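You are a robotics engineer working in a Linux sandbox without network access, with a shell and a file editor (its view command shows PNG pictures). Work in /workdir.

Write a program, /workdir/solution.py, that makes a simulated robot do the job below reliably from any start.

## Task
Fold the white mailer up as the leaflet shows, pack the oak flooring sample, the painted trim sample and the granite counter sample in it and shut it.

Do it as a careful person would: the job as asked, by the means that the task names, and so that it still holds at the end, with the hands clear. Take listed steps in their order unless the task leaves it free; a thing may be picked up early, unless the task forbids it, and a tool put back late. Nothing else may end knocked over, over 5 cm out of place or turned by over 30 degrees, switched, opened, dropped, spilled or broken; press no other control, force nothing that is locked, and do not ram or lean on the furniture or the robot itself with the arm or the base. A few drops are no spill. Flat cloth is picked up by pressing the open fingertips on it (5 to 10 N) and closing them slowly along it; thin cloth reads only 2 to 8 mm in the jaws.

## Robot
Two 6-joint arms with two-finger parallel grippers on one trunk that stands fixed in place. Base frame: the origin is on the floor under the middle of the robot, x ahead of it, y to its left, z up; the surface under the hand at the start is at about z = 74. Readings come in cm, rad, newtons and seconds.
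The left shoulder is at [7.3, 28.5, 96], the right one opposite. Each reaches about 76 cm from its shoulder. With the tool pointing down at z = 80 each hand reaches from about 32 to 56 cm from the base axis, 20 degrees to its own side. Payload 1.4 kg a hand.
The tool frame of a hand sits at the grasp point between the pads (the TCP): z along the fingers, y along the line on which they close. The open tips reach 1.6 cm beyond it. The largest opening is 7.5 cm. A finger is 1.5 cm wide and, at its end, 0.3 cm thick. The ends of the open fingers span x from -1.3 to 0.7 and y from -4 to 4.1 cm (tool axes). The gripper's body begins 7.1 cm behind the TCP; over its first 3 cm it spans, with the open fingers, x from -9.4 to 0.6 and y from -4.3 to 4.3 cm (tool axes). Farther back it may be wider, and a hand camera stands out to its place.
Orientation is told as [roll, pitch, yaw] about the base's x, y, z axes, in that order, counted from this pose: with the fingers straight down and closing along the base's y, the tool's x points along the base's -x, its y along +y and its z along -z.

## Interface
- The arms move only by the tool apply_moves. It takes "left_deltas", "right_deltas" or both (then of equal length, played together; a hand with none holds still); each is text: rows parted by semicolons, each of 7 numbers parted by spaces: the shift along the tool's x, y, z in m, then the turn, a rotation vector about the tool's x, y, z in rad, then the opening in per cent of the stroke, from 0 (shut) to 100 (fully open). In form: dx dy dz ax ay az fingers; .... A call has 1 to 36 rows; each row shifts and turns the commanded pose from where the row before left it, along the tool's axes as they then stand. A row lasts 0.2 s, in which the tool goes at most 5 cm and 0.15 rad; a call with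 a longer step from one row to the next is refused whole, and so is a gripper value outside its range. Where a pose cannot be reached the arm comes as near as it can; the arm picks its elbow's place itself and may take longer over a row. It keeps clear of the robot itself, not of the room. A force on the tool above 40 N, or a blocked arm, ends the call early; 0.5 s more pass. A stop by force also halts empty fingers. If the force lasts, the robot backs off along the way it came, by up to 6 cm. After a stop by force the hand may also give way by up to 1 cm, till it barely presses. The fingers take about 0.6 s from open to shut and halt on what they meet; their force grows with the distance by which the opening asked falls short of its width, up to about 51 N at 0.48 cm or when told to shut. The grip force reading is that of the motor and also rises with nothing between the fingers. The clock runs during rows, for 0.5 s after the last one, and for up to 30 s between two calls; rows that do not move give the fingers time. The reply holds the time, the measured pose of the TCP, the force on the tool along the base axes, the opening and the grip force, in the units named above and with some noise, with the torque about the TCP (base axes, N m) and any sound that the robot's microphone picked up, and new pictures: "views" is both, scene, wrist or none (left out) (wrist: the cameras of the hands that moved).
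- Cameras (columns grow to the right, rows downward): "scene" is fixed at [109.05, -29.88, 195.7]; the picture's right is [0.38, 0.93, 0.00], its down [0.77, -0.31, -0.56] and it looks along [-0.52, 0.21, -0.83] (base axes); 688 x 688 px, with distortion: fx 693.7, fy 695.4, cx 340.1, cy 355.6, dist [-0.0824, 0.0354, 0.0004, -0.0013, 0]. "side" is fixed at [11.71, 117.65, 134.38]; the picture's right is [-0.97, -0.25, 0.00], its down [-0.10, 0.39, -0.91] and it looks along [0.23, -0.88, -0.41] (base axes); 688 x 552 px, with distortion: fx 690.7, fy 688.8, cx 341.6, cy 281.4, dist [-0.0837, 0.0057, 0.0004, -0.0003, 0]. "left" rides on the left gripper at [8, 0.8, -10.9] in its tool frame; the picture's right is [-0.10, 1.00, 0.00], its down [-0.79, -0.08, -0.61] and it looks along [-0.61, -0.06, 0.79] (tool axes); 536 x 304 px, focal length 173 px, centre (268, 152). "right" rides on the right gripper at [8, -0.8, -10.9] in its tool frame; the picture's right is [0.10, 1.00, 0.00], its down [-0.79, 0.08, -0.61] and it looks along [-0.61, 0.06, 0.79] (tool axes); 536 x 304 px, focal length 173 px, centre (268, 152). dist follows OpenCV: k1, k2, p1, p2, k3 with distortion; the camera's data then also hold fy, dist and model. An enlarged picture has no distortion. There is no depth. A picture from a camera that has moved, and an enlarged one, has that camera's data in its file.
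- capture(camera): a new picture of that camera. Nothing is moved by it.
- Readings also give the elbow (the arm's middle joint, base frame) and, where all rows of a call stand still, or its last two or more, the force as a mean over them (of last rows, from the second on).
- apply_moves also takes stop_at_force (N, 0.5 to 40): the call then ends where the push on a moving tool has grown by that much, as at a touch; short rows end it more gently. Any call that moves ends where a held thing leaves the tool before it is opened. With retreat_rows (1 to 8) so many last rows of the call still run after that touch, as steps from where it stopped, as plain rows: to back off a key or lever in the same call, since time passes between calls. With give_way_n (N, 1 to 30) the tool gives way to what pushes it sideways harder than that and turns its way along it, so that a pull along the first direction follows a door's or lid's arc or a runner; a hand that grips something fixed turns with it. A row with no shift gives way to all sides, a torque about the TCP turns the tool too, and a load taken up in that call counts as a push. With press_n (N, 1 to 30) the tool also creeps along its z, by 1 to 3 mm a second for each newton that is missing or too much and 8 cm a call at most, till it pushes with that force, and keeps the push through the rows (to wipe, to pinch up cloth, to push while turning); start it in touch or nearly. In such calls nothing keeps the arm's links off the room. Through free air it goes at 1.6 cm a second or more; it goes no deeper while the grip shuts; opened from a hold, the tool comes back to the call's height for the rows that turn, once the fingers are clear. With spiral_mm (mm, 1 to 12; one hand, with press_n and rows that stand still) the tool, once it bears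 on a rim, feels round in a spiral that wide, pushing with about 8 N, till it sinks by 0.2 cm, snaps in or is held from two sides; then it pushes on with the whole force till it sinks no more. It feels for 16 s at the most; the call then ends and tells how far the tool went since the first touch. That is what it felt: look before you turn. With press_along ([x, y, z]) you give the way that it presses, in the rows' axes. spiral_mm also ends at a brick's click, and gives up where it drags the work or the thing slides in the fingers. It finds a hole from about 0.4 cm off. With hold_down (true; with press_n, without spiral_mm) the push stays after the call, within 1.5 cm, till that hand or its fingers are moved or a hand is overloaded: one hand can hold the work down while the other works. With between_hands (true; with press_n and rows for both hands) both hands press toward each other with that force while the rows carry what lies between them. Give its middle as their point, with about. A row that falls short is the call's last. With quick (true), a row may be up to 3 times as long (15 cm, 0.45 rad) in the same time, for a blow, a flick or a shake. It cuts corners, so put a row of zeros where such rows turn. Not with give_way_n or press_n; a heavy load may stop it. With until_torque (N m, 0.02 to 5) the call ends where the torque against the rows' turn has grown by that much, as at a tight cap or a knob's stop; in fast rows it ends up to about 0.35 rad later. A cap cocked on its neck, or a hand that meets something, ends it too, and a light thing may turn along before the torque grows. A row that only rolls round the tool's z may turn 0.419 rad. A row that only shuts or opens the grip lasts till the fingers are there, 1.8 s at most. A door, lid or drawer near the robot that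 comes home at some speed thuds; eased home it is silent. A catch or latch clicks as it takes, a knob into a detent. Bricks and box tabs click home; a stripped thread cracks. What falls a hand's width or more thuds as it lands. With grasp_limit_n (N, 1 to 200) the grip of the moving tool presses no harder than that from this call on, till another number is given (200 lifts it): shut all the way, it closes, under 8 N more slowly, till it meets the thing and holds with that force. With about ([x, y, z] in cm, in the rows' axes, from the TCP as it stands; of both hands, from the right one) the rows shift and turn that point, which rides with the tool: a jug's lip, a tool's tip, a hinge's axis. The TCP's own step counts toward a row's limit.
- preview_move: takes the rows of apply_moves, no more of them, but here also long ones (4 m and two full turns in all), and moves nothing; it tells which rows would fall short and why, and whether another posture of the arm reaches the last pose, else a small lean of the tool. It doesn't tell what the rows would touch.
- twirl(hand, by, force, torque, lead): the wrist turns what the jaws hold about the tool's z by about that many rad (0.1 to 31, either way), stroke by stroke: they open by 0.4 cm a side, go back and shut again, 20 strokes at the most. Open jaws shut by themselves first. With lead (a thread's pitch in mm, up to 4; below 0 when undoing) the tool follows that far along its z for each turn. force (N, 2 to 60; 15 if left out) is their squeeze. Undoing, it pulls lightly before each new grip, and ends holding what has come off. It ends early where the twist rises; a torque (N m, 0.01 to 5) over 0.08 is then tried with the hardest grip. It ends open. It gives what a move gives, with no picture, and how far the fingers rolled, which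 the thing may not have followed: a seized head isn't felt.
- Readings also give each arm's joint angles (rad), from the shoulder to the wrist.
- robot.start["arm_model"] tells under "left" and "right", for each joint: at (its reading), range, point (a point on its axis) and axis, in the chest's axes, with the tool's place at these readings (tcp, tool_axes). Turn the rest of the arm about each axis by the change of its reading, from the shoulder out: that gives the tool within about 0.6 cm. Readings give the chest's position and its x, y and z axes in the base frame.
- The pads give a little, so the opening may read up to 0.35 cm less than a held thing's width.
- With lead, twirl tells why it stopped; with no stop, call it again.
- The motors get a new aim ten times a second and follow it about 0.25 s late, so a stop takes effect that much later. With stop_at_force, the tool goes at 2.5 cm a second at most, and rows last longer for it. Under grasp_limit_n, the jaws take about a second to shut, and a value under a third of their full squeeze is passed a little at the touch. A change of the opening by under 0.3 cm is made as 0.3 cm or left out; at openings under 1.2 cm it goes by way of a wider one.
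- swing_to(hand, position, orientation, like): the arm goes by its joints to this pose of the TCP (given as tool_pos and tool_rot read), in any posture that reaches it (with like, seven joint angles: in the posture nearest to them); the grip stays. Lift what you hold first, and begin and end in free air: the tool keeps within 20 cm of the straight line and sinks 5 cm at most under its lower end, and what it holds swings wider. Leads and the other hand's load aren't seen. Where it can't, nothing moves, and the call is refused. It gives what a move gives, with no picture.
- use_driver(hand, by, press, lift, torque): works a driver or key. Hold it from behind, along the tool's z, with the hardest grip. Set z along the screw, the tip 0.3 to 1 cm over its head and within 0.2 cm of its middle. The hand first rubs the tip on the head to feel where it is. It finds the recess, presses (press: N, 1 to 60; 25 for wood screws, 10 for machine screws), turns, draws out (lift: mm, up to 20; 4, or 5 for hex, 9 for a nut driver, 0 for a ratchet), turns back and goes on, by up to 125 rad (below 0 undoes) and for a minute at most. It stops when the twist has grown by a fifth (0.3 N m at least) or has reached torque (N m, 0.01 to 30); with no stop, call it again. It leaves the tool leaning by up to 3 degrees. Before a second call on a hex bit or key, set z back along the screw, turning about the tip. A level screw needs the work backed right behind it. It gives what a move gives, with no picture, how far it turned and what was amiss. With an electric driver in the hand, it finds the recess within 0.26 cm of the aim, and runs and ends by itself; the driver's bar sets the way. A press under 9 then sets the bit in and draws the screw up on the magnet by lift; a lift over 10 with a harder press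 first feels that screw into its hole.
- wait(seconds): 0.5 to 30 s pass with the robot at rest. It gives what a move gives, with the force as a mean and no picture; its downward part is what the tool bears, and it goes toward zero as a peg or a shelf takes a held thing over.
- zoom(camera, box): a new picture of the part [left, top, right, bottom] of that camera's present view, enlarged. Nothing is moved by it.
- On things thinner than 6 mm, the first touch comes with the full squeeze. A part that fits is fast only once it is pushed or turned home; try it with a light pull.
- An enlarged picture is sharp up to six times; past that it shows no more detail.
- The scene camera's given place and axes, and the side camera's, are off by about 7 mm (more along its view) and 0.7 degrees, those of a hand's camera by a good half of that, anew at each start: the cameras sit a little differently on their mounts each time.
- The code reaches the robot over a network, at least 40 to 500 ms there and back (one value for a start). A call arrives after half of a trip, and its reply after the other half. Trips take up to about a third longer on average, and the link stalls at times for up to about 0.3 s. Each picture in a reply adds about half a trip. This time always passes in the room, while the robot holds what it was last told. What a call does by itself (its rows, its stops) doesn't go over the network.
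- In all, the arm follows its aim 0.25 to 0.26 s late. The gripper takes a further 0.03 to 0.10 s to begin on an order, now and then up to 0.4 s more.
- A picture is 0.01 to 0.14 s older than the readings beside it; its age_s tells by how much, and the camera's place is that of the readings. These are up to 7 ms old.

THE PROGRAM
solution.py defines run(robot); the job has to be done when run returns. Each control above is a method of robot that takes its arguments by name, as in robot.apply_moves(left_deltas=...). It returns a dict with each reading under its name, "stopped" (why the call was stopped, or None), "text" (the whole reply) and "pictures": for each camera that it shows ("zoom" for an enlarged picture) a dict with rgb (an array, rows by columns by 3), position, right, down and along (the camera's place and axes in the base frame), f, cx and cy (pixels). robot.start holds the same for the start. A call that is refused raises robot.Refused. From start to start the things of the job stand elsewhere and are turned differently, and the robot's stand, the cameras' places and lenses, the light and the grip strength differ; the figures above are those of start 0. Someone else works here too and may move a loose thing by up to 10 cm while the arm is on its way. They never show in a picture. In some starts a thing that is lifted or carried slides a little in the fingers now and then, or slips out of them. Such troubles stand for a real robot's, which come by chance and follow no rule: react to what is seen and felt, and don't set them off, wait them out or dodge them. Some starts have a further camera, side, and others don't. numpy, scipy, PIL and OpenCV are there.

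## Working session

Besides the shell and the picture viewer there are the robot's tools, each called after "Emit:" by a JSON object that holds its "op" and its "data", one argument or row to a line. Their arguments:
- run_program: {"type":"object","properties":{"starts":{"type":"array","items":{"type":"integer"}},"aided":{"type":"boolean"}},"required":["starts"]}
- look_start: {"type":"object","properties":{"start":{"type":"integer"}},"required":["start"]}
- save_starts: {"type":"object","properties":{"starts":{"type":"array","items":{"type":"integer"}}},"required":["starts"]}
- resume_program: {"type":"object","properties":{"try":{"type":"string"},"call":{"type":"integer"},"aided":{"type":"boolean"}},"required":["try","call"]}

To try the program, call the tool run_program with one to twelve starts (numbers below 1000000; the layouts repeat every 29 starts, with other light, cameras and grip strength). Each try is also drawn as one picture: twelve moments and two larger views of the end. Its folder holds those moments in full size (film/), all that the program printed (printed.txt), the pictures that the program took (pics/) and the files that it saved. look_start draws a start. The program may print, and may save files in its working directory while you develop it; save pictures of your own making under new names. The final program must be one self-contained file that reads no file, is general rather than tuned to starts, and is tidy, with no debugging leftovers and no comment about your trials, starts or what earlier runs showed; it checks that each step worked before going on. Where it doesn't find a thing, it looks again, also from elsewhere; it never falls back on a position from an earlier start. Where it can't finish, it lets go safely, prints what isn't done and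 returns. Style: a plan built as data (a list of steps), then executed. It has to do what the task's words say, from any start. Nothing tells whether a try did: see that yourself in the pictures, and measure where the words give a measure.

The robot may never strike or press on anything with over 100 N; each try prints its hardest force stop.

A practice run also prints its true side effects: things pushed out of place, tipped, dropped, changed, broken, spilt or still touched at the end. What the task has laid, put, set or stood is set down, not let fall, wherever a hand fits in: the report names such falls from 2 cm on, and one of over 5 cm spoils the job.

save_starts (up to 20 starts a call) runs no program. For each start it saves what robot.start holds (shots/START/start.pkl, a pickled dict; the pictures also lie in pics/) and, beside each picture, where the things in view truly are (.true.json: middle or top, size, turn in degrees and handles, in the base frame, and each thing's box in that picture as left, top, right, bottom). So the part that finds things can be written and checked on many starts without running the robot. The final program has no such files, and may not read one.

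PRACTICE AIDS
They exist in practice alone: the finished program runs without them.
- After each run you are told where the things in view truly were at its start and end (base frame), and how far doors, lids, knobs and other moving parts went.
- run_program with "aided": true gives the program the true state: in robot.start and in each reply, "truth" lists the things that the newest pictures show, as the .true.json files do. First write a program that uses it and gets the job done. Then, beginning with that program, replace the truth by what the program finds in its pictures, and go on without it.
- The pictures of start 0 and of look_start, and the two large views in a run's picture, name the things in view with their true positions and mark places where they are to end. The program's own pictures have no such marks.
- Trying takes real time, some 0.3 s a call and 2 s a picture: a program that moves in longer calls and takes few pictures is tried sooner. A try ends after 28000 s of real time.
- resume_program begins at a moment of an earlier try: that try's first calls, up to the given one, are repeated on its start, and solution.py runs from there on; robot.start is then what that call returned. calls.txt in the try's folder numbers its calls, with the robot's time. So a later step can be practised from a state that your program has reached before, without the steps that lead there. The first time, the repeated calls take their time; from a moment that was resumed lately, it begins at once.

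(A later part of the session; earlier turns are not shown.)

View /workdir/pics/m.png

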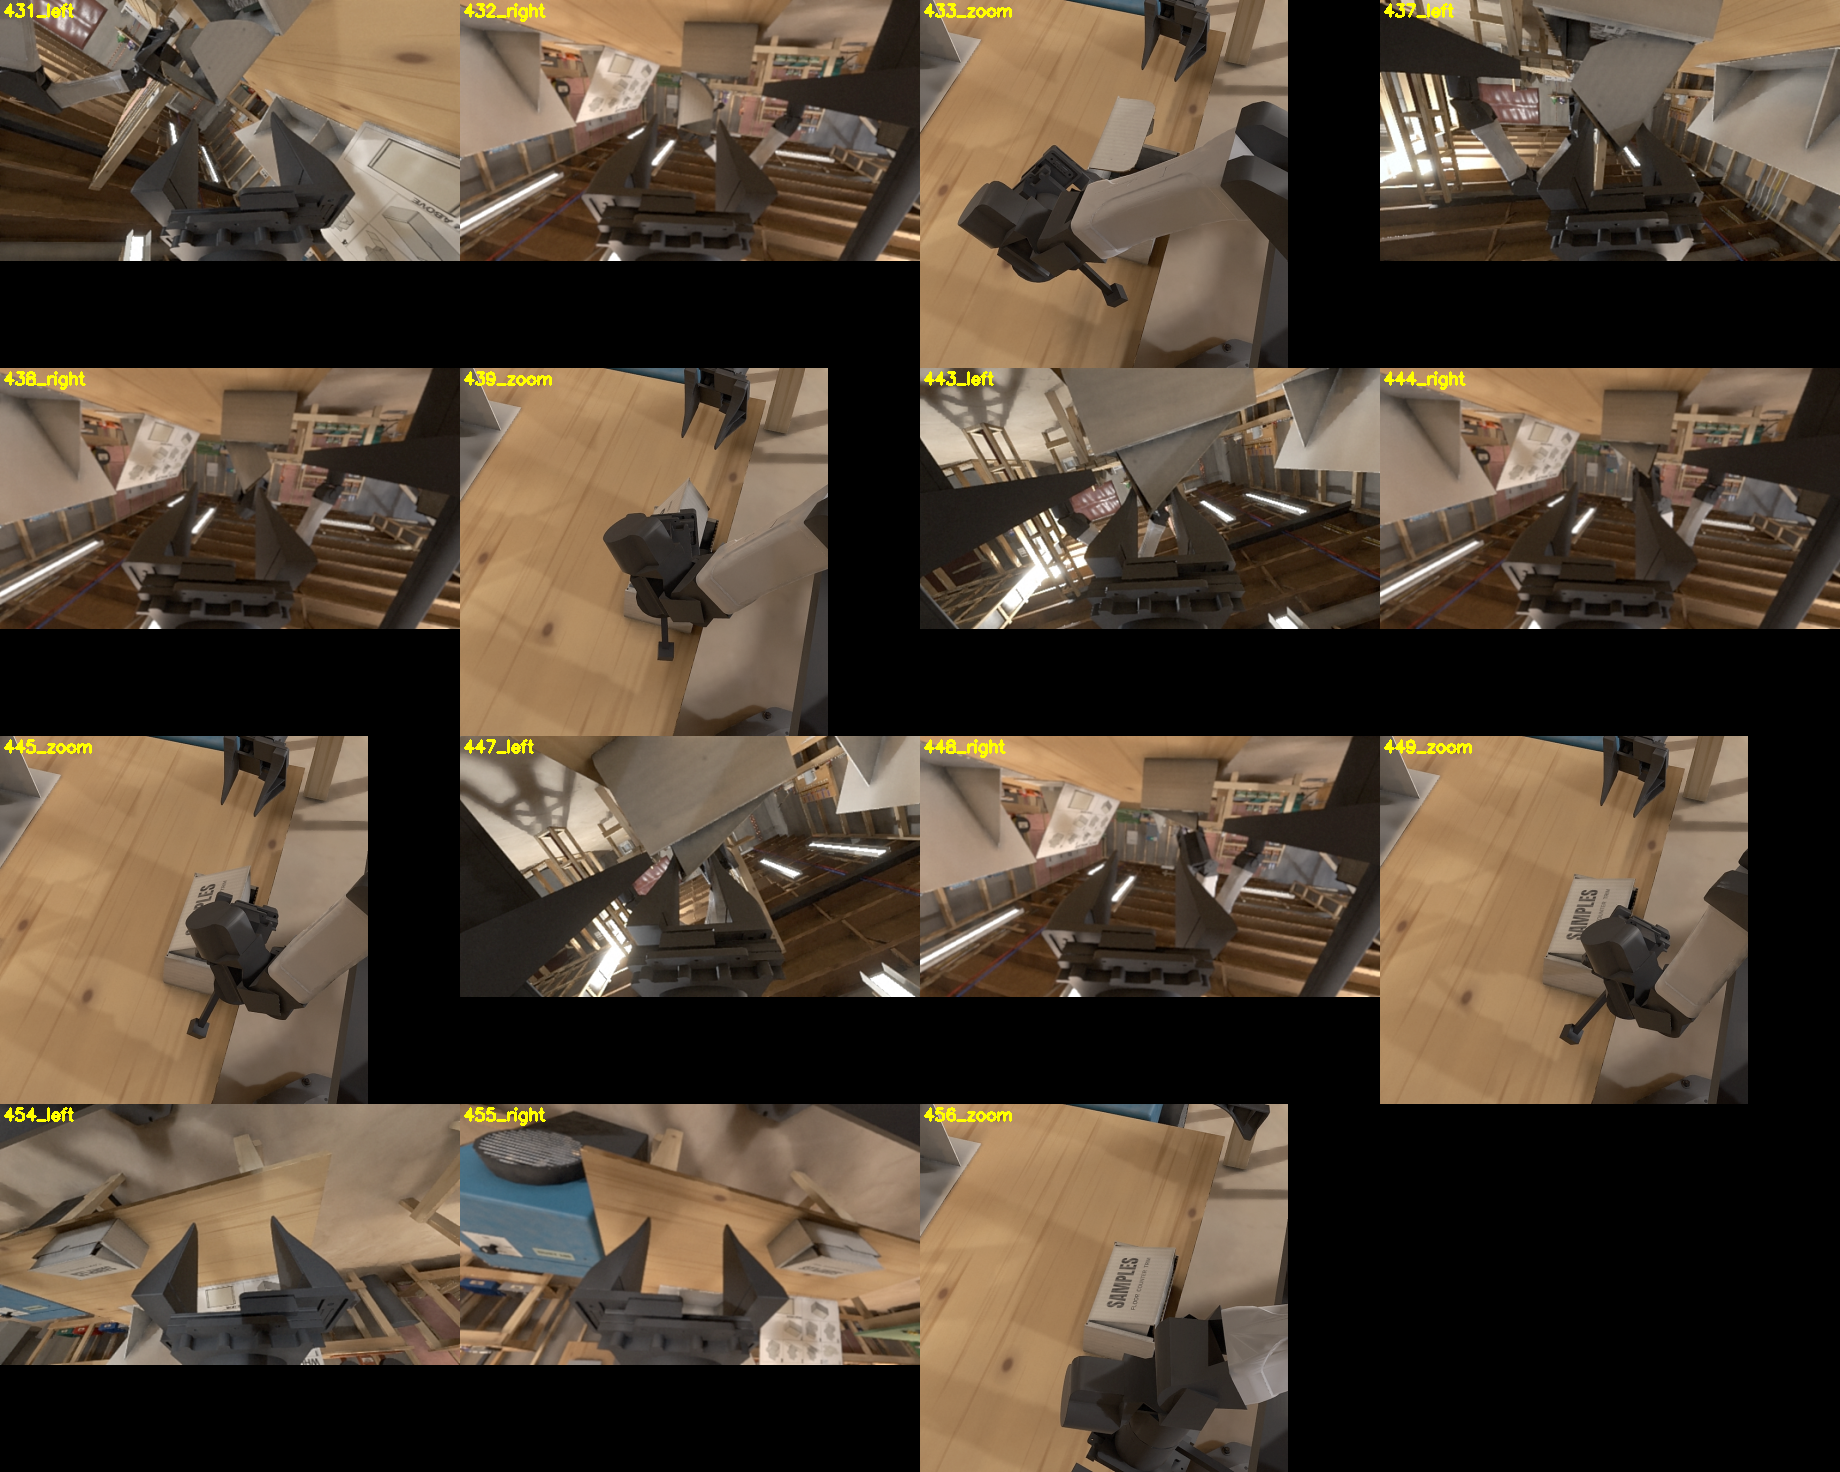

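```bash
cd /workdir/dev; cat resume.py; echo ------; cat exp/head.py; echo -----; cat src/20_arm.py
```

```text
"""resume.py RUN CALL: prints the line that holds the program's own state at that call"""
import sys,pickle,base64,zlib
S=pickle.load(open('/workdir/runs/%s/states.pkl'%sys.argv[1],'rb'))
print('import base64, zlib; STATE = zlib.decompress(base64.b64decode(%r))'%base64.b64encode(zlib.compress(S[int(sys.argv[2])])))
------


# ================================================================ development only
import pickle, traceback, time, os
np.set_printoptions(suppress=True, precision=1, linewidth=250)
def log(*a):
    open('log.txt', 'a').write(' '.join(str(x) for x in a) + '\n')
def short(n): return ''.join(w[0] for w in n.split()) if ' ' in n else n
class Tap:
    """Records every call."""
    def __init__(s, robot): s.r = robot; s.start = robot.start; s.Refused = robot.Refused; s.n = 0; s.rec = []; s.T = {}; s.looks = []; s.t = 0; s.pics = 0; s.keep('start', {}, robot.start)
    def keep(s, name, kw, r):
        s.rec.append((name, kw, {k: v for k, v in r.items() if k != 'pictures'})); s.t = r.get('t', s.t)
        for t in r.get('truth') or []: s.T[t['name'].replace('white mailer ', '').replace('lid wing', 'wing').replace('tuck flap', 'tuck')] = (s.n, t)
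    def dump(s): pickle.dump((s.rec, s.looks), open('rec.pkl', 'wb'))
    def __getattr__(s, name):
        f = getattr(s.r, name)
        def call(**kw):
            r = f(**kw); s.n += 1; s.keep(name, kw, r)
            extra = [l for l in r['text'].split('\n') if not l.startswith(('t:', 'left_', 'right_', 'chest', 'truth', 'stops so far')) and 'pics/' not in l and 'joints allow' not in l and l.strip()]
            if extra and name not in ('zoom', 'capture'): log('     call', s.n, '|'.join(extra)[:200])
            return r
        return call
import sys
def caller():
    f = sys._getframe(2); names = []
    while f:
        if isinstance(f.f_locals.get('self'), Hands) and f.f_code.co_name not in ('look', '<genexpr>'): names.append(f.f_code.co_name)
        f = f.f_back
    return '<'.join(names[:2])
_accept, _update, _find, _perform, _run, _back = Eyes.accept, Eyes.update, Eyes.find, perform, run, Job.back_off
shown = {}
def accept(self, fit): self.last = fit; return _accept(self, fit)
def update(self, *a):
    R = self.rig.robot; prior = self.state.copy(), self.covariance.copy(); t0 = time.process_time(); ok = _update(self, *a); f = self.last; out = []
    for c in CREASES:
        v = f.state[ENTRY[c]]; n, t = R.T.get(c, (-9, {})); t = t.get('now') if n > R.n - 4 else None
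        if abs(v - shown.get(c, 0)) > 6 or t is not None and abs(v - t) > 7 and abs(t - shown.get(c + 't', 0)) > 5: shown[c] = v; shown[c + 't'] = t or 0; out.append('%s=%.0f%s' % (short(c), v, '' if t is None else '(%.0f)' % t))
    b = R.T.get('white mailer', (0, None))[1]; d = f.state[PLACE] - vec(*b['centre'][:2], wrapped(b['yaw'] + 90)) if b else 0
    log('  L%d c%d t%.0f %s' % (len(R.looks), R.n, R.t, caller()), 'q%.2f%s' % (f.share, '' if ok else ' LOST'), f.state[PLACE], 'd', d, *out, *(['tilt %.0f' % b['tilt']] if b and (b.get('tilt') or 0) > 3 else []), *(['cpu %.1f' % (time.process_time() - t0)] if time.process_time() - t0 > 2.5 else []))
    R.looks.append(dict(call=R.n, tag=caller(), prior=prior, state=f.state.copy(), args=a, arms={s: (m.joints.copy(), m.gap) for s, m in self.rig.arms.items()}, views=[(cv2.imencode('.jpg', v.rgb, [1, 97, cv2.IMWRITE_JPEG_SAMPLING_FACTOR, cv2.IMWRITE_JPEG_SAMPLING_FACTOR_444])[1], v.f, v.centre, v.position, v.axes, v.part, v.errors) for v in self.views]))
    return ok
def find(self, name, *a):
    ok = _find(self, name, *a); t = self.rig.robot.T.get(name, (0, None))[1]; p = self.samples.get(name, np.zeros(3))
    log('     find', name[:5], p if ok else 'NONE', *(['d', vec(*(p[:2] - t['centre'][:2]), wrapped(p[2] - t['yaw'], 180))] if t else [])); return ok
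def snapshot(job):
    E = job.eyes
    return dict(arms={s: {**m.__dict__, 'key': tuple(m.key)} for s, m in job.arms.items()}, eyes={k: v for k, v in E.__dict__.items() if k not in ('rig', 'views', 'tables', 'last', 'scene')},
                scene={**E.scene, 'rgb': E.scene['rgb'].shape}, job={k: v for k, v in job.__dict__.items() if k not in ('rig', 'arms', 'eyes', 'way_back')}, shown=dict(shown))
states = {}
def perform(job, step, troubles):
    R = job.rig.robot
    def action(job, *a):
        log('==', step.what, *(['attempt', job.attempt] if job.attempt else []), 'call', R.n, 't%.0f' % R.t)
        if step in PLAN: states[R.n] = pickle.dumps({**snapshot(job), 'step': step.what}); pickle.dump(states, open('states.pkl', 'wb'))
        try: step.action(job, *a)
        except troubles as e:
            tb = traceback.extract_tb(e.__traceback__)
            log('  TROUBLE', e, '@', '>'.join(f.name for f in tb[1:] if f.name != 'require'), 'call', R.n, *['| %s tip %s gap %.2f F %s' % (NAME[s][0], job.tip(s), m.gap, m.force) for s, m in job.arms.items()]); raise
        finally: R.dump()
        if step.action is Job.choose_places: log('     work', job.work, 'bench', job.bench)
    if STOP and step.what.startswith(STOP): raise KeyboardInterrupt
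    return _perform(job, step._replace(action=action, tries=min(step.tries, TRIES)), troubles)
Eyes.accept, Eyes.update, Eyes.find = accept, update, find
STATE, STOP, TRIES = None, None, 9
def run(robot):
    R = Tap(robot)
    try:
        if STATE is None: return _run(R)
        S = pickle.loads(STATE); job = Job.__new__(Job); job.rig = Rig(R); job.arms = job.rig.arms; job.eyes = E = Eyes.__new__(Eyes); job.way_back = []
        job.__dict__.update(S['job']); E.__dict__.update(S['eyes'], rig=job.rig, views=[], tables=[], scene={**S['scene'], 'rgb': np.zeros(S['scene']['rgb'], np.uint8)}); shown.update(S['shown'])
        for s, a in S['arms'].items(): job.arms[s].__dict__.update({**a, 'key': Key(*a['key'])})
        for step in PLAN[[p.what for p in PLAN].index(S['step']):]:
            if perform(job, step, (Trouble, robot.Refused)): return log('GAVE UP')
    except KeyboardInterrupt: log('STOP')
    except Exception: log(traceback.format_exc())
    finally: R.dump(); log('END t%.0f calls %d' % (R.t, R.n))
-----
# ---------------------------------------------------------------- the arms

DOWN = np.diag([-1.0, 1.0, -1.0])
FINGERTIP = vec(0, 0, 1.6)
FULL_GAP = 7.5

Key = namedtuple("Key", "position turn gap push pace lever", defaults=[FINGERTIP])
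Key.__doc__ = "A TCP pose, the jaws' gap, the force to exert, the cm per row on the way and the tool's point that exerts it."


class Arm:
    """Kinematics and joint springs of one arm, and what it was last told."""

    UPPER, FORE, KINK, WRIST, TOOL = 26.4, 25.224, 0.2402, 7.41, vec(4.43, 0, 16.61)
    LOW = vec(-2.58, -1.535, 0.035, -1.535, -1.535, -2.059)
    HIGH = vec(2.58, 2.059, 3.054, 1.535, 1.535, 2.059)
    STIFFNESS = vec(7000, 6900, 6300, 1570, 1280, 1120)
    FRICTION = vec(22, 50, 46, 10, 9, 5)

    def __init__(self, side, reply):
        self.side, self.name, self.base = side, NAME[side], vec(6, 30 * side, 96)
        self.offset = np.zeros(6)
        self.trim = np.zeros(6)
        self.lead = np.zeros(6)
        self.adrift = False
        self.read(reply)
        self.take_over(self.gap)
        if np.linalg.norm(rotvec(self.told[1] @ DOWN)) < 0.04:
            self.told = (self.told[0], DOWN)

    def read(self, reply):
        self.reading = (np.array(reply[self.name + "_tool_pos"], float),
                        Rotation.from_euler("xyz", reply[self.name + "_tool_rot"]).as_matrix() @ DOWN)
        self.joints = self.solve(*self.reading)[0]
        self.gap = reply[self.name + "_gripper_width"]
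        self.force = np.array(reply[self.name + "_force"], float)

    @property
    def loaded(self):
        """Whether the jaws are shut on something as wide as a sample."""
        return bool(self.key.gap < 1 and self.gap > 4)

    def take_over(self, gap):
        """Goes on from where the arm stands."""
        self.told = self.reading
        self.key = Key(*self.pose(), gap, np.zeros(3), 3)
        self.aim = self.joints + self.offset

    def fall_back(self, before, after, lack):
        """Goes on from a row that ended short by so many cm and rad."""
        (position, turn), self.key, self.aim = after
        shift, spin = (capped(back, most) for back, most in zip((before[0][0] - position, rotvec(turn.T @ before[0][1])), lack))
        self.told, self.adrift = (position + shift, turn @ rotation(spin)), True

    def pose(self):
        return self.chain(self.joints + self.offset)[:2]

    def chain(self, q):
        """The TCP's position and turn, and a point on each joint's axis with that axis."""
        out = vec(np.cos(q[0]), np.sin(q[0]), 0)
        across = vec(-out[1], out[0], 0)

        def ray(angle):
            return np.sin(angle) * out + np.cos(angle) * Z

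        shoulder = self.base + 2 * out
        elbow = shoulder + self.UPPER * ray(q[1])
        pitch = elbow + self.FORE * ray(q[1] + q[2] - self.KINK)
        link, yaw_axis = ray(q[1:4].sum()), ray(q[1:4].sum() + np.pi / 2)
        wrist = pitch + self.WRIST * link
        z = np.cos(q[4]) * link + np.sin(q[4]) * cross(yaw_axis, link)
        x = np.cos(q[5]) * yaw_axis + np.sin(q[5]) * cross(z, yaw_axis)
        turn = np.column_stack([x, cross(z, x), z])
        return (wrist + turn @ self.TOOL, turn, np.array([self.base, shoulder, elbow, pitch, wrist, wrist]),
                np.array([Z, across, across, across, yaw_axis, z]))

    def solve(self, position, turn):
        """The joint angles of a pose, and by how many rad they keep off the nearest limit."""
        wrist, z = position - turn @ self.TOOL - self.base, turn[:, 2]
        swing = np.arctan2(wrist[1], wrist[0])
        out = vec(np.cos(swing), np.sin(swing), 0)
        yaw = -np.arcsin(np.clip(z @ vec(-out[1], out[0], 0), -1, 1))
        dip = np.arctan2(z @ out, z[2]) % (2 * np.pi)
        yaw_axis = np.cos(dip) * out - np.sin(dip) * Z
        roll = np.arctan2(turn[:, 0] @ cross(z, yaw_axis), turn[:, 0] @ yaw_axis)
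        far, high = wrist @ out - 2 - self.WRIST * np.sin(dip), wrist[2] - self.WRIST * np.cos(dip)
        span = np.hypot(far, high)
        bend = np.arccos(np.clip((span ** 2 - self.UPPER ** 2 - self.FORE ** 2) / (2 * self.UPPER * self.FORE), -1, 1))
        lift = np.arctan2(far, high) - np.arctan2(self.FORE * np.sin(bend), self.UPPER + self.FORE * np.cos(bend))
        q = vec(swing, lift, bend + self.KINK, dip - lift - bend - self.KINK, yaw, roll)
        return q, min((q - self.LOW).min(), (self.HIGH - q).min(), (self.UPPER + self.FORE - span) / 10)

    def torques(self, q, key):
        position, turn, points, axes = self.chain(q)
        return np.cross(axes, position + turn @ key.lever - points) @ key.push

    def row(self, key):
        """The row that brings the true hand to the key, allowing for soft joints and their friction."""
        q = self.solve(key.position, key.turn)[0]
        slack = self.FRICTION / self.STIFFNESS
        self.lead = np.clip(self.lead + q - self.aim, -slack, slack)
        order = q - self.offset + self.trim + self.lead + self.torques(q, key) / self.STIFFNESS
        position, turn = self.chain(np.clip(order, self.LOW + 0.01, self.HIGH - 0.01))[:2]
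        shift, spin = self.told[1].T @ (position - self.told[0]), rotvec(self.told[1].T @ turn)
        shift, spin = np.round(capped(shift / 100, 0.049), 5), np.round(capped(spin, 0.148), 5)
        self.told = (self.told[0] + self.told[1] @ shift * 100, self.told[1] @ rotation(spin))
        self.key, self.aim = key, q
        return " ".join("%.5f" % v for v in (*shift, *spin)) + " %.1f" % min(100, 100 * key.gap / FULL_GAP)

    def between(self, keys):
        """One key for each row on straight lines through the keys."""
        rows, last = [], self.key
        for key in keys:
            spin = rotvec(last.turn.T @ key.turn)
            count = int(max(1, *np.ceil([np.linalg.norm(key.position - last.position) / key.pace - 1e-6,
                                         np.linalg.norm(spin) / 0.13, np.linalg.norm(key.push - last.push) / 6,
                                         abs(key.gap - last.gap) / 2.6])))
            for share in np.arange(1, count + 1) / count:
                position, gap, push = (a + (b - a) * share for a, b in (
                    (last.position, key.position), (last.gap, key.gap), (last.push, key.push)))
                rows.append(key._replace(position=position, turn=last.turn @ rotation(spin * share), gap=gap, push=push))
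            last = key
        return rows

    def swing(self, start, end):
        """Keys from one pose to another by the joints."""
        a, b = self.solve(start.position, start.turn)[0], self.solve(end.position, end.turn)[0]
        coarse = [self.chain(q)[:2] for q in np.linspace(a, b, 9)]
        rows = [8 * max(np.linalg.norm(p - q) / 4.2, np.linalg.norm(rotvec(r.T @ s)) / 0.125) for (p, r), (q, s) in zip(coarse, coarse[1:])]
        count = int(1 + max(*rows, *np.abs(b - a) / 0.18))
        return [Key(*self.chain(a + (b - a) * share)[:2], start.gap + (end.gap - start.gap) * share, end.push, 4.5)
                for share in np.arange(1, count + 1) / count]


class Rig:
    """Plays keys on the two arms."""

    def __init__(self, robot):
        self.robot, self.reply, self.clicks = robot, robot.start, 0
        self.arms = {side: Arm(side, robot.start) for side in SIDES}

    def take(self, reply):
        self.reply = reply
        self.clicks += (reply.get("heard") or "").count("click")
        for arm in self.arms.values():
            arm.read(reply)
        return reply

    def move(self, paths, carrying=False, repeats=3, **options):
        """Plays a list of keys on each of the given sides, together.

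        Card that gives way in the jaws ends a call like a lost load; unless a load is carried, the move goes on.
        """
        rows = {side: self.arms[side].between(keys) for side, keys in paths.items()}
        count = max(map(len, rows.values()))
        rows = {side: keys + keys[-1:] * (count - len(keys)) for side, keys in rows.items()}
        for first in range(0, count, 36):
            deltas, trail = {}, {}
            for side, keys in rows.items():
                arm = self.arms[side]
                trail[side], texts = [(arm.told, arm.key, arm.aim)], []
                for key in keys[first:first + 36]:
                    texts.append(arm.row(key))
                    trail[side].append((arm.told, arm.key, arm.aim))
                deltas[NAME[side] + "_deltas"] = ";".join(texts)
            reply = self.take(self.robot.apply_moves(**deltas, **options))
            if reply["stopped"]:
                for side, arm in self.arms.items():
                    arm.told, arm.adrift = arm.reading, True
                    if side in rows:
                        arm.take_over(arm.key.gap)
                given = re.search(r"row (\d+).*held thing left", reply["stopped"])
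                if carrying or not given:
                    raise Trouble(reply["stopped"])
                done = min(first + int(given[1]), count - 1)
                rest = {side: [arm.key] for side, arm in self.arms.items() if arm.key.push.any()}
                for side, keys in rows.items():
                    self.arms[side].key, rest[side] = keys[done], keys[done:]
                return self.move(rest, repeats=repeats - (count == 1), **options) if repeats else None
            short = re.findall(r"(left|right) hand out of reach.*?row (\d+).*?short by ([\d.]+) cm and ([\d.]+) rad", reply["text"])
            if short:
                row, lacks = min(int(found[1]) for found in short), {name: (float(cm), float(rad)) for name, _, cm, rad in short}
                for side in rows:
                    self.arms[side].fall_back(trail[side][row - 1], trail[side][row], lacks.get(NAME[side], (0, 0)))
                raise Trouble("the %s hand fell short" % short[0][0])

    def allows(self, side, *keys):
        """Whether an arm can be told these keys; a hard push takes its order far beyond where the hand stands."""
        arm = copy(self.arms[side])
        rows = ";".join(map(arm.row, arm.between(keys)))
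        return "fall short" not in self.robot.preview_move(**{arm.name + "_deltas": rows})["text"]

    def settle(self, side):
        """In free air, takes up what the arm lacks to its key. After a stop, it is the last order that is in doubt."""
        arm = self.arms[side]
        if arm.adrift:
            arm.told, arm.adrift = arm.chain(arm.joints + arm.trim + arm.lead)[:2], False
        elif arm.aim[2] > 0.75:
            arm.trim = np.clip(arm.trim + 0.4 * (arm.aim - arm.joints - arm.offset), -0.05, 0.05)

    def wait(self, seconds):
        self.take(self.robot.wait(seconds=seconds))
```

```bash
cd /workdir/dev; sed -n 365,470p src/50_steps.py; cat src/40_hands.py | sed -n 1,125p
```

```text
        self.note_hold(side, "lid", 0.12, 0.6)
        self.look(lid=(0, 4))

    def wing_key(self, side, angle, radius, gap, **more):
        """The key with the jaws' front finger at an angle round a wing's hinge."""
        turn, height = tool(np.interp(angle, (60, 140), (-78, -89)), 70), np.interp(angle, (100, 150), (12.2, 11.4))
        return self.key(side, (5.4 - radius * sin(angle), 8.2 + radius * cos(angle), height), turn, gap, -1, **more)

    def watch_key(self, side):
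        """The key from which a hand's camera sees the standing lid's flaps."""
        return self.key(side, (-1, 17, 21), tool(-75, 62), 6)

    def sweep(self, side, key, goals, force):
        """Pushes a flap of the lid from angle to angle, harder while the finger lags; a hand that holds the lid pushes back."""
        def braced(key):
            return held._replace(push=-key.push * (1, 1, 0.5), lever=held.turn.T @ (key.position - held.position))

        held, least, most, stage = self.arms[-side].key, 0.75 * force, 1.7 * force, 0
        for _ in range(len(goals) + 4):
            keys = [key(angle, force) for angle in (goals[stage] - 10, goals[stage])]
            self.rig.move({side: keys, **({-side: list(map(braced, keys))} if -side in self.holds else {})})
            lag = (keys[-1].position - self.arms[side].pose()[0]) @ unit(keys[-1].push)
            force, stage = np.clip(force + 1.3 * lag, least, most), stage + (lag < 1)
            if stage == len(goals):
                break
        return {-side: [held]}

    def pinch_wing(self, side):
        """Sweeps a wing forward with one finger and squeezes it against the lid."""
        def key(angle, force):
            radius, gap = np.interp(angle, (60, 130), (4.3, 3.5)), np.interp(angle, (10, 35, 60, 85, 110, 130), (0, 2, 5, 6, 6, 5))
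            return self.wing_key(side, angle, radius, gap, push=force * vec(-cos(angle), -sin(angle), 0), pace=1.2)

        if self.holding(side, "wing"):
            return
        start = self.wing_key(side, -15, 10, 1)
        if np.linalg.norm(self.arms[side].key.position - start.position) > 3:
            self.reach({side: start}, 14)
        behind = np.clip(self.eyes.angle("wing", side), -20, 0)
        self.move(side, self.wing_key(side, behind - 15, 8, 1), key(behind - 20, 0), key(5, 0))
        eased = self.sweep(side, key, (35, 65, 95, 125), 2.5)
        self.rig.move({side: [self.wing_key(side, 160, 3, 2.4, pace=1), *[self.wing_key(side, 174, 3, 0)] * 6], **eased}, grasp_limit_n=40)
        self.note_hold(side, "wing", 0.4, 1.5)
        self.expect(side, wing=(172, 3), lid=(0, 4))

    def fold_tuck(self):
        """Sweeps the tuck forward and down with one finger and squeezes it against the lid, which the right hand holds."""
        def key(bend, radius, force=0, gap=None, aside=0, pace=1.4):
            turn = tool(np.interp(bend, (70, 130), (-80, -89)), 70)
            gap = np.interp(bend, (20, 80), (2, 6.6)) if gap is None else gap
            at = self.eyes.point("lid", 22.85, aside + np.interp(bend, (100, 150), (3.6, 5.2))) + radius * vec(-sin(bend), 0, cos(bend))
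            return self.key(LEFT, at, turn, gap, -1, push=force * vec(-cos(bend), 0, -sin(bend)), pace=pace)

        if not self.holding(RIGHT, "wing"):
            self.place_box(6)
            if self.eyes.angle("wing", LEFT) < 45:
                self.hold_lid(LEFT)
            self.pinch_wing(RIGHT)
        self.release(LEFT)
        self.carry((RIGHT,), self.bench)
        start = self.lid_tilt() + self.eyes.angle("tuck")
        behind, gap = min(0, start) - 25, 2.4 - 0.5 * self.attempt
        self.reach({LEFT: key(behind, 5.2, aside=9, pace=3)}, 20)
        self.move(LEFT, key(behind, 5.2, pace=2), *(key(bend, np.interp(bend, (0, 90), (5.2, 3.5))) for bend in np.linspace(-5, start - 8, 3)))
        eased = self.sweep(LEFT, lambda bend, force: key(bend, np.interp(bend, (20, 90), (4.9, 3.5)), force),
                           [bend for bend in (25, 50, 75, 100, 125) if bend > min(start + 12, 110)], 6)
        self.rig.move({LEFT: [key(145, 3.4, 3, 3.4, pace=0.8), key(165, 3, 1, gap, pace=0.8), *[key(174, 2.8, 0, gap)] * 20], **eased},
                      grasp_limit_n=30)
        self.move(LEFT, key(150, 3.4, 0, 3.5), key(120, 4.4, 0, 6), key(80, 5, 0, 6), key(80, 5, 0, 6, 11, 3), self.watch_key(LEFT))
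        self.look(tuck=(60, 25))
        require(self.eyes.angle("tuck") > 68 - 2 * self.attempt, "the tuck springs back")

    def fold_wings(self):
        for side in (RIGHT, LEFT):
            self.pinch_wing(side)
        self.rig.wait(3)
        self.holds.clear()
        self.rig.move({side: [self.wing_key(side, 130, 3.4, 5, pace=1.5), self.wing_key(side, 90, 4, 6), self.wing_key(side, 30, 9, 6),
                              self.watch_key(side)] for side in SIDES})
        for side in SIDES:
            self.expect(side, wing=(100, 13))
        self.look()
        require(min(self.eyes.angle("wing", side) for side in SIDES) > 65, "a wing springs back")
        self.square_wings()

    def square_wings(self):
        """Draws the over-bent wings back by their free edges; the creases' friction leaves them where they are put."""
        def key(side, angle, back=0, pace=1):
            turn, edge = tool(-20, 70), vec(5.4 - 6.05 * sin(angle), 8.2 + 6.05 * cos(angle), 12.8)
            return self.key(side, edge - 0.75 * Y + (1.7 - back) * turn[:, 2], turn, pace=pace)

        aside = {side: self.key(side, (-3.5, 12, 15), tool(-45, 68)) for side in SIDES}
        self.rig.move({side: [aside[side], key(side, 114, 4.3, 2)] for side in SIDES})
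        self.look()
        for goal in 3 * self.attempt + vec(94, 91, 88, 85):
            bent = [side for side in SIDES if self.eyes.angle("wing", side) > 96]
            if bent:
                self.rig.move({side: [key(side, 114), *[key(side, goal, pace=0.6)] * 3, key(side, 114), key(side, 114, 4.3, 2)]
                               for side in bent})
                for side in bent:
                    self.expect(side, wing=(96, 5))
                self.look()
        self.rig.move({side: [aside[side], self.watch_key(side)] for side in SIDES})
        require(min(self.eyes.angle("wing", side) for side in SIDES) > 87, "a wing stands out too far")

    def lid_key(self, tilt, roll, lean, gap=FULL_GAP, **more):
# ---------------------------------------------------------------- moves in the mailer's frame

def tool(heading=0, lean=0, bank=0):
    """A turn of the left tool: about the vertical, then fingers forward, then fingers toward its right."""
    return about(Z, heading) @ about(Y, -lean) @ about(X, -bank) @ DOWN


def moved(key, start, end):
    """The key as it lies once the mailer has gone from one place to another."""
    turn = about(Z, end[2] - start[2])
    return key._replace(position=vec(*end[:2], 0) + turn @ (key.position - vec(*start[:2], 0)), turn=turn @ key.turn)


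def apart(place, other):
    return np.linalg.norm((place - other) * (1, 1, 0.25))


BEAM_CORE = np.vstack([corners(x, y, (85, 88.5, 92)) for x, y in (
    (13, np.arange(-38, 39, 1.5)), (np.arange(-2, 13, 1.5), (-38, 38)), (14, (-39.5, 39.5)))])
HAND_BOXES = np.array([((-2.5, -1, -0.4), (0.6, 1, 1.6)), ((-5, -1.5, -2.5), (0.6, 1.5, -0.4)),
                       ((-9.4, -2.1, -5.6), (0.6, 2.1, -3.5)), ((-9.4, -4.3, -7.8), (0.6, 4.3, -5.6)),
                       ((-8, -3.2, -27), (-1.2, 3.2, -7.8)), ((-2, -1.8, -13), (9.8, 1.8, -10.6))])


def clearance(key, points):
    """How near the hand at a key comes to any of the points."""
    local = ((points - key.position) @ key.turn)[:, None]
    low, high = (HAND_BOXES[:, end] + way * key.gap / 2 * np.outer(np.arange(6) < 3, Y) for end, way in ((0, -1), (1, 1)))
    return np.linalg.norm(np.maximum(0, np.maximum(low - local, local - high)), axis=2).min(initial=99)


BASE = np.zeros(3)
LOOKOUTS = (((35, 36, 25), 0, 10), ((30, 14, 24), 0, 0), ((26, 42, 24), 30, 0), ((22, 47, 22), 55, 0),
            ((13, 50, 22), 78, -4), ((36, 22, 26), 0, 22))
LETTING_GO = {"front wall": (3, (0, 3, 6)), "back ear": (3, (-1, 0, 6)), "side": (3, (-2, 0, 8)),
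              "lid": (3, (0, 11, 3)), "wing": (5, (0, 11, 2))}


class Hands:
    """The moves that the steps are made of."""

    def __init__(self, robot):
        self.rig = Rig(robot)
        self.arms, self.eyes = self.rig.arms, Eyes(self.rig)
        self.holds, self.attempt = {}, 0

    def frame(self, side, place=None):
        """The matrix and origin that take the mailer's frame, mirrored for the right side, to the base."""
        x, y, heading = self.eyes.place if place is None else place
        return about(Z, heading) @ np.diag([1, side, 1]), vec(x, y, TABLE)

    def key(self, side, at, turn, gap=0, finger=0, push=(0, 0, 0), pace=3, place=None):
        """The key with the fingertips' middle (or the pad of finger +1 or -1) at a point."""
        axes, origin = self.frame(side, place)
        position = origin + axes @ (vec(*at) - turn @ (FINGERTIP + finger * gap / 2 * Y))
        return Key(position, axes @ turn @ np.diag([1, side, 1]), gap, axes @ vec(*push), pace)

    def tip(self, side, finger=0):
        """Where the fingertips have got to."""
        arm, (axes, origin) = self.arms[side], self.frame(side)
        position, turn = arm.pose()
        return axes.T @ (position + turn @ (FINGERTIP + side * finger * arm.gap / 2 * Y) - origin)

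    def ease(self, side, *keys):
        """The least room that the keys leave to the joints' limits and the robot's beam; below 0 where there is none."""
        return min(min(10 * self.arms[side].solve(key.position, key.turn)[1] - 0.7, clearance(key, BEAM_CORE) - 4.3) for key in keys)

    def reaching(self, side, turn, *points):
        """The turn, leant forward as far as the arm needs to get the fingertips to the points."""
        turns = [about(Y, -lean) @ turn for lean in range(0, 43, 3)]
        return max(turns, key=lambda leant: min(1, self.ease(side, *(self.key(side, point, leant) for point in points))))

    def expect(self, side, **creases):
        for name, (angle, spread) in creases.items():
            self.eyes.expect(sided(side, name.replace("_", " ")), angle, spread)

    def look(self, side=None, **creases):
        """Looks, with the creases just worked at about (angle, spread). A mailer that is held can't have gone astray."""
        self.expect(side, **creases)
        require(self.eyes.look() or self.holds, "the mailer is not to be seen")

    def move(self, side, *keys, **options):
        self.rig.move({side: keys}, **options)

    def route(self, side, key, height):
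        """Keys that go up to the height, swing over and come down to the key."""
        arm = self.arms[side]
        start, end = (k._replace(position=vec(*k.position[:2], max(k.position[2], TABLE + height + 1.6)),
                                 push=np.zeros(3), pace=4) for k in (arm.key, key))
        return [arm.key._replace(push=np.zeros(3))] * 2 * bool(arm.key.push.any()) + [start] + arm.swing(start, end) + [key]

    def travel(self, keys, height=9):
        """Brings the hands to keys in free air."""
        self.release(*keys)
        paths = {side: self.route(side, key, height) for side, key in keys.items()}
        if len(paths) == 2:
            shifts = [key.position[1] - self.arms[side].key.position[1] for side, key in keys.items()]
            behind = RIGHT if sum(shifts) > 0 else LEFT
            paths[behind] = [self.arms[behind].key] * int(min(6, abs(sum(shifts)) / 4)) + paths[behind]
        self.rig.move(paths)
        for side in keys:
            self.rig.settle(side)

    def reach(self, keys, height=9):
        """Travels to keys by the mailer and looks; follows it if it has been moved meanwhile."""
        before = self.eyes.place
        self.travel(keys, height)
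        self.look()
        if apart(before, self.eyes.place) > 2:
            self.travel({side: moved(key, before, self.eyes.place) for side, key in keys.items()}, height)
            self.look()

    def rest_key(self, side):
        x, y, _ = self.eyes.place
        return self.key(side, (-11, 37, 16), tool(-10, 10), FULL_GAP, place=(max(x, 38), y, 0))

    def rest(self, height):
        self.travel({side: self.rest_key(side) for side in SIDES}, height)

    def survey(self, *names):
        """Looks over the table from one place after another for the mailer and these samples; gives those not found."""
        self.eyes.tables = []
        for number, (at, heading, lean) in enumerate(LOOKOUTS):
            self.travel({side: self.key(side, at, tool(heading, lean), FULL_GAP, place=BASE) for side in SIDES})
            missing = [] if self.eyes.survey() else ["mailer"]
```

```bash
cd /workdir/dev; cat src/30_eyes.py; sed -n 335,366p src/50_steps.py
```

```text
# ---------------------------------------------------------------- finding things on the table

Sample = namedtuple("Sample", "length width colour least_match")
THICKNESS = 1.6
SAMPLES = {"oak flooring sample": Sample(10, 5.4, "oak", 0.4), "painted trim sample": Sample(9, 5.4, "sage", 0.46),
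           "granite counter sample": Sample(7.6, 5, "grey", 0.5)}
COLOURS = {"wood": ((0, 0, 0), (0.11, 0.03, 0.5)), "grey": ((0.42, 0, 0), (0.14, 0.045, 0.6)),
           "oak": ((-0.08, -0.07, -0.6), (0.25, 0.025, 0.32)), "sage": ((0.47, 0.12, 0), (0.14, 0.05, 0.5))}


def likeness(colours, kind):
    mean, spread = COLOURS[kind]
    return np.exp(-np.sum(((colours - mean) / spread) ** 2, 2) / 2)


def sample_outline(name):
    return vec((1, 1), (-1, 1), (-1, -1), (1, -1)) * SAMPLES[name][:2] / 2


def footprint(outlines, margin=0.0, origin=GRID[0, 0, :2], shape=GRID.shape[:2]):
    """The table's cells that the outlines, grown by the margin, cover."""
    cells = np.zeros(shape, np.uint8)
    for outline in outlines:
        cv2.fillPoly(cells, [np.int32(np.round((outline[:, 1::-1] - origin[::-1]) / CELL * 16))], 1, shift=4)
    return cv2.distanceTransform(1 - cells, cv2.DIST_L2, 5) * CELL <= margin


def matches(evidence, outlines):
    """For each cell: how well a patch of these outlines round it, with a clear rim, agrees with the evidence (-1 to 1)."""
    half = int(min(45, np.abs(np.vstack(outlines)).max()) / CELL) + 6
    body, grown = (footprint(outlines, margin, vec(-half, -half) * CELL, (2 * half + 1,) * 2) for margin in (0, 2))
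    rim = grown & ~body
    return cv2.filter2D(np.float32(evidence), -1, np.float32(body / body.sum() - rim / rim.sum()) / 2, borderType=cv2.BORDER_CONSTANT)


def best_place(scores, turns, near, radius):
    """The place and score of the peak in the maps, one for each turn, within a radius of a point."""
    scores = np.array(scores) * (np.linalg.norm(GRID[..., :2] - near[:2], axis=2) < radius)
    top = np.unravel_index(scores.argmax(), scores.shape)
    close = np.argwhere(scores >= scores[top] - 0.025)
    close = close[np.abs(close[:, 1:] - top[1:]).max(1) < 4]
    turn = turns[top[0]] + wrapped(turns[close[:, 0]] - turns[top[0]], 180).mean()
    return vec(*GRID[close[:, 1], close[:, 2], :2].mean(0), turn), scores[top]


def shadow(state, camera):
    """The panels' outlines as a camera sees them against the table, from the mailer's place."""
    outlines = [panel.outline @ turn.T + shift for panel, turn, shift in zip(PANELS.values(), *panel_frames(state[PLACE], state[ANGLES]))]
    return [(camera + (points - camera) * (camera[2] - TABLE) / np.maximum(2, camera[2] - points[:, 2:]))[:, :2] - state[:2]
            for points in outlines]


def camera_axes(picture):
    return Rotation.from_matrix(np.column_stack([picture[axis] for axis in ("right", "down", "along")])).as_matrix()


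def mount_error(picture, position, axes, gap):
    """How far a hand's camera sits off its given place in the tool's axes, by the open fingertips; None if they don't show."""
    centre, equations = vec(picture["cx"], picture["cy"]), []
    for finger in SIDES:
        tip = (vec(0.55, finger * (gap / 2 + 0.17), 1.6) - position) @ axes
        left, top = np.round(tip[:2] / tip[2] * picture["f"] + centre).astype(int) - 14
        patch = cv2.resize(np.float32(picture["rgb"][top:top + 29, left:left + 29, 0]), None, fx=4, fy=4, interpolation=cv2.INTER_CUBIC)
        dark, light = np.percentile(patch, (4, 70))
        blobs = cv2.connectedComponents(np.uint8(patch < (dark + light) / 2))[1]
        rows, columns = np.nonzero(blobs == np.bincount(blobs[-1], blobs[-1] > 0).argmax())
        if light < 2 * dark or rows.min() == 0:
            return None
        u, v = (vec(columns[rows < rows.min() + 6].mean(), rows.min() + 4) / 4 - 0.375 + (left, top) - centre) / picture["f"]
        equations += [(1, 0, -u, tip[0] - u * tip[2]), (0, 1, -v, tip[1] - v * tip[2])]
    error, misfit = np.linalg.lstsq(np.array(equations)[:, :3], np.array(equations)[:, 3], rcond=None)[:2]
    return axes @ error if misfit[0] < 0.02 else None


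def forgotten(state, covariance, part, mean, spreads):
    """The state and its covariance with all that was learnt of one part put aside for a new guess."""
    state, covariance = state.copy(), covariance.copy()
    covariance[part] = covariance[:, part] = 0
    state[part], covariance[part, part] = mean, np.diag(np.square(spreads))
    return state, covariance


Fit = namedtuple("Fit", "merit share state covariance doubts at_odds")
Fit.__doc__ = """A fit's merit, the share of the cut edges that it meets, its result,
the creases whose panels it misses and whether it misses most of what one of the views shows."""


class Eyes:
    """Keeps track of the mailer, the samples, the free table and the errors of the arms' readings."""

    JOINT_ERROR, SCENE_ERROR = vec(0.5, 0.5, 0.6, 1.2, 1.1, 1.6), vec(0.7, 0.7, 0.7, 0.7, 0.7, 1.5)
    DRIFT = np.r_[1.2, 1.2, 4, np.full(len(CREASES), 2), np.tile(0.4 * JOINT_ERROR, 2), np.full(6, 0.02)]

    def __init__(self, rig):
        self.rig, self.views, self.tables, self.samples = rig, [], [], {}
        self.state = np.r_[38, np.zeros(STATE_SIZE - 1)]
        self.covariance = np.diag(np.r_[self.DRIFT[PLACE], np.ones(len(CREASES)), np.tile(self.JOINT_ERROR, 2), self.SCENE_ERROR] ** 2)
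        self.scene = rig.robot.start["pictures"]["scene"]
        self.mounts, self.mount_errors = {}, {side: [] for side in SIDES}
        for side, arm in rig.arms.items():
            picture, (position, turn) = rig.robot.start["pictures"][arm.name], arm.reading
            self.mounts[side] = (picture["position"] - position) @ turn, turn.T @ camera_axes(picture)
            self.hand_view(side, picture)

    @property
    def place(self):
        return self.state[PLACE].copy()

    def angle(self, crease, side=None):
        return self.state[ENTRY[sided(side, crease)]]

    def rolled(self, side):
        return sum(self.angle(crease, side) for crease in ("outer wall", "wall top", "inner wall")) > 200

    def point(self, part, x, y):
        """Where a point of the flat blank has got to with its panel, in the mailer's frame."""
        turn, shift = (frames[PARTS.index(part)] for frames in panel_frames(np.zeros(3), self.state[ANGLES]))
        return turn @ vec(x, y, CARD / 2) + shift - TABLE * Z

    def inner_rise(self, side):
        """How steeply an inner wall's edge stands off the flat side's last crease."""
        _, y, z = self.point(sided(side, "inner wall"), 0, side * 23.8)
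        return np.degrees(np.arctan2(z - CARD / 2, side * y - 16.9))

    def rims(self):
        """Points along all the mailer's edges."""
        turns, shifts = panel_frames(self.place, self.state[ANGLES])
        return apply(turns[MARK_PANEL], MARK_POINT) + shifts[MARK_PANEL]

    def hand_view(self, side, picture):
        arm, (position, axes), errors = self.rig.arms[side], self.mounts[side], self.mount_errors[side]
        error = mount_error(picture, position, axes, arm.gap) if arm.gap > 7 else None
        errors += [] if error is None else [error]
        shift = camera_axes(picture) @ axes.T @ np.median(errors or [np.zeros(3)], 0)
        return View(picture, picture["position"] + shift, camera_axes(picture), ERRORS[side], screws(*arm.chain(arm.joints)[2:]))

    def scene_view(self, middle, radius):
        """The fixed camera's view of a ball."""
        scene, axes = self.scene, camera_axes(self.scene)
        local = (middle - scene["position"]) @ axes
        box = np.r_[local[:2] - radius, local[:2] + radius] / local[2] * scene["f"] + (scene["cx"], scene["cy"]) * 2
        box = np.clip(box, (0, 0, 60, 60), np.tile(scene["rgb"].shape[1::-1], 2) - (60, 60, 0, 0))
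        picture = self.rig.robot.zoom(camera="scene", box=[int(edge) for edge in box])["pictures"]["zoom"]
        errors = np.vstack([screws(np.tile(scene["position"], (3, 1)), axes.T), np.hstack([np.zeros((3, 3)), axes.T])])
        return View(picture, scene["position"], axes, ERRORS["scene"], errors)

    def shoot(self, middle, radius):
        self.views = [self.hand_view(side, self.rig.robot.capture(camera=NAME[side])["pictures"][NAME[side]]) for side in SIDES]
        self.views.append(self.scene_view(middle, radius))
        self.hide_arms()

    def hide_arms(self):
        for side, arm in self.rig.arms.items():
            hand, rest = arm_solids(arm, arm.joints + np.radians(self.state[ERRORS[side]]))
            for view in self.views:
                if view.part == ERRORS[side]:
                    view.hide(hand, self.state, 0.3)
                else:
                    view.hide(hand + rest, self.state, 0.8)

    def outside(self):
        """The marks that no rolled side has swallowed."""
        return ~np.isin(MARK_PANEL, [PARTS.index(sided(side, name)) for side in SIDES if self.rolled(side)
                                     for name in ("floor", "front ear", "back ear", "inner wall")])

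    def fit(self, mean, covariance, *groups):
        """Fits the steady panels to one group of views after another, then tries the loose creases' angles, then fits all."""
        def steady(creases):
            return self.outside() & ~MOVED_BY[:, [ENTRY[crease] for crease in creases]].any(1)[MARK_PANEL]

        spreads = np.sqrt(np.diag(covariance))
        loose = [crease for crease in CREASES if spreads[ENTRY[crease]] > 12 and "top" not in crease]
        state, narrowed = mean, covariance
        for views in groups or [self.views]:
            state, narrowed = refine(views, state, state, narrowed, steady(loose), len(DICE))
        state = refine(self.views, state, mean, covariance, steady(loose))[0]
        for number, crease in enumerate(loose):
            chosen = steady(loose[number + 1:]) & MOVED_BY[MARK_PANEL, ENTRY[crease]]
            state = scan(self.views, state, crease, spreads[ENTRY[crease]], chosen)
        for _ in range(3):
            state, narrowed = refine(self.views, state, mean, covariance, self.outside())
        supports = [support([view], state, self.outside()) for view in self.views]
        seen, missed = (np.array([np.bincount(MARK_PANEL[marks], ~MARK_CREASE[marks] & (met < least), len(PARTS)) for marks, met in supports])
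                        for least in (2, 0.2))
        return Fit(sum(merit(met) for _, met in supports), 1 - (missed.sum() + 10) / (seen.sum() + 10), state, narrowed,
                   (missed.sum(0) > 0.5 * seen.sum(0) + 4)[1:], any(missed.sum(1) > 0.45 * seen.sum(1) + 10))

    def search(self, radius, turns):
        """The mailer's place by its white patch on the table, in the views from well above it."""
        turns, scores = np.arange(-turns, turns + 1, 5), 0
        height = self.rims()[:, 2].max() - TABLE
        for view in self.views:
            if view.position[2] - TABLE > min(45, 15 + 2 * height):
                colours, weights = view.table(self.state, CARD)
                evidence = (likeness(colours, "grey") - likeness(colours, "wood")) * (weights > 0.5)
                scores += np.array([matches(evidence, shadow(self.state + turn * np.eye(STATE_SIZE)[2], view.position)) for turn in turns])
        return best_place(scores, self.place[2] + turns, self.place, radius)[0]

    def expect(self, crease, angle, spread):
        """Notes that a crease has been worked: about where it should stand, give or take the spread."""
        self.state, self.covariance = forgotten(self.state, self.covariance, slice(ENTRY[crease], ENTRY[crease] + 1), angle, [spread])

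    def expect_at(self, place):
        """Notes where the mailer should have got to; the further it has gone, the less sure that is."""
        self.covariance[PLACE, PLACE] += np.diag(((place - self.place) / 4) ** 2)
        self.state[PLACE] = place

    def update(self, radius, turns):
        """Fits the mailer to the views, near its last place or else anywhere within the radius; tells whether it shows."""
        def best(*fits):
            return max(fits, key=lambda fit: fit.merit)

        def at(place):
            return np.r_[place, self.state[PLACE.stop:]]

        *hands, scene = self.views
        covariance, singly = self.covariance + np.diag(self.DRIFT ** 2), [[view] for view in self.views[::-1]]
        fit = best(self.fit(self.state, covariance), self.fit(self.state, covariance, *singly))
        if fit.share < 0.75:
            places = [self.search(radius, turns), fit.state[PLACE], *(self.place + vec((3, 0, 0), (-3, 0, 0), (0, 3, 0), (0, -3, 0)))]
            fit = best(fit, *(self.fit(at(place), covariance, *singly) for place in places))
        if fit.at_odds:
            unaligned = [forgotten(at(place), covariance, scene.part, 0, 1.5 * self.SCENE_ERROR) for place in (self.place, fit.state[PLACE])]
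            anew = best(*(self.fit(*prior, hands, [scene]) for prior in unaligned))
            fit = best(fit, anew._replace(merit=anew.merit - 10))
        if fit.doubts.any():
            covariance[ANGLES, ANGLES] += np.diag(fit.doubts * 22 ** 2)
            again = self.fit(at(fit.state[PLACE]), covariance)
            fit = best(fit, again._replace(merit=again.merit - 3))
        return self.accept(fit)

    def accept(self, fit):
        if fit.share > 0.55:
            self.state, self.covariance = fit.state, fit.covariance
            for side, arm in self.rig.arms.items():
                arm.offset = np.radians(self.state[ERRORS[side]])
        return fit.share > 0.55

    def look(self, sample=None, around=13):
        """Looks at the mailer, and at the table round a sample as well."""
        middle, radius = vec(*placed((5, 0), self.place), TABLE + 5), 30
        if sample:
            beyond = vec(*self.samples[sample][:2], TABLE) - middle
            more = max(0, np.linalg.norm(beyond) + around + 1 - radius) / 2
            middle, radius = middle + more * unit(beyond), radius + more
        self.shoot(middle, radius)
        return self.update(15, 30)

    def survey(self):
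        """Looks over the whole table, and keeps the views for finding things on it."""
        self.shoot(vec(45, 0, TABLE), 65)
        seen = self.update(100, 180)
        self.tables += [(view, self.state.copy()) for view in self.views]
        for _, state in self.tables:
            state[ERRORS["scene"]] = self.state[ERRORS["scene"]]
        return seen

    def outline(self, name):
        return placed(sample_outline(name), self.samples[name])

    def find(self, name, tables, near, radius):
        """Notes a sample's place on the table beside the mailer, if the views show it within the radius."""
        total = weight = 0
        for view, state in tables:
            colours, weights = view.table(state, 0.65 * THICKNESS)
            own, wood = likeness(colours, SAMPLES[name].colour), likeness(colours, "wood")
            taken = footprint([outline + state[:2] for outline in shadow(state, view.position)]) & (likeness(colours, "grey") > own / 2)
            for other in self.samples.keys() - {name}:
                taken |= footprint([self.outline(other)], 1) & (likeness(colours, SAMPLES[other].colour) > own / 2)
            total, weight = total + weights ** 2 * np.where(taken, -1, (own - wood) / (own + wood + 0.1)), weight + weights ** 2
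        turns = np.arange(0, 180, 5)
        scores = [matches(total / (weight + 0.2), [placed(sample_outline(name), (0, 0, turn))]) for turn in turns]
        place, score = best_place(scores, turns, near, radius)
        if score < SAMPLES[name].least_match:
            return False
        last = self.samples.get(name, place)[2]
        self.samples[name] = vec(*place[:2], last + wrapped(place[2] - last, 180))
        return True

    def find_again(self, name, radius):
        return self.find(name, [(view, self.state) for view in self.views], self.samples[name], radius)

    def free_table(self):
        """The cells of the mailer and the samples, and those where some view shows bare wood and no close one denies it."""
        taken = footprint([placed(panel.outline, self.place) for panel in PANELS.values()] + list(map(self.outline, self.samples)), 2)
        bare = denied = False
        for view, state in self.tables:
            colours, weights = view.table(state, 0)
            bare |= (likeness(colours, "wood") > 0.4) & (weights > 0.7)
            denied |= (likeness(colours, "wood") < 0.15) & (weights > 2.5) & (view.part != ERRORS["scene"])
        return cv2.medianBlur(np.uint8(taken | bare & ~denied), 7) > 0


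        self.set_down(name, inside, CARD + THICKNESS * (len(SAMPLES) - len(self.eyes.samples)), gap)
        self.move(grip.side, self.grip_key(inside, 4.5, gap, pace=2), self.grip_key(above, 6.5, gap, pace=2),
                  self.grip_key(above, 9, gap), self.grip_key(beside, 9, gap))

    def pack(self, name):
        """Lays a sample in the box, on top of those that are there."""
        self.place_box()
        if not (self.over_box and self.lies_in_box(name)):
            self.over_box = False
            self.lay_in(name)
        self.over_box = False
        del self.eyes.samples[name]

    def on_lid(self, tilt, bend, beyond, y):
        """A point on the tuck, or for `beyond` below 0 on the lid, with the lid tilted forward from upright."""
        angle = tilt + bend * (beyond > 0)
        hinge = vec(5.4, y, 7.2)
        return hinge + 10.39 * vec(-sin(tilt), 0, cos(tilt)) + beyond * vec(-sin(angle), 0, cos(angle))

    def lid_tilt(self):
        return self.eyes.angle("back wall") + self.eyes.angle("lid") - 90

    def hold_lid(self, side):
        """Clamps the lid's edge together with the flat wing beside it."""
        def clamp(tilt, y, gap, **more):
            return self.key(side, self.on_lid(tilt, 0, -6.3, y), about(Y, -tilt) @ tool(-89, 73), gap, **more)

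        self.reach({side: clamp(self.lid_tilt(), 16, 5), -side: self.wing_key(-side, -15, 10, 1)}, 14)
        tilt = self.lid_tilt()
        self.move(side, clamp(tilt, 7.2, 5, pace=2), *[clamp(tilt, 7.2, 0)] * 3, clamp(0, 7.2, 0, push=-5 * Z), grasp_limit_n=200)
        self.note_hold(side, "lid", 0.12, 0.6)
        self.look(lid=(0, 4))
```

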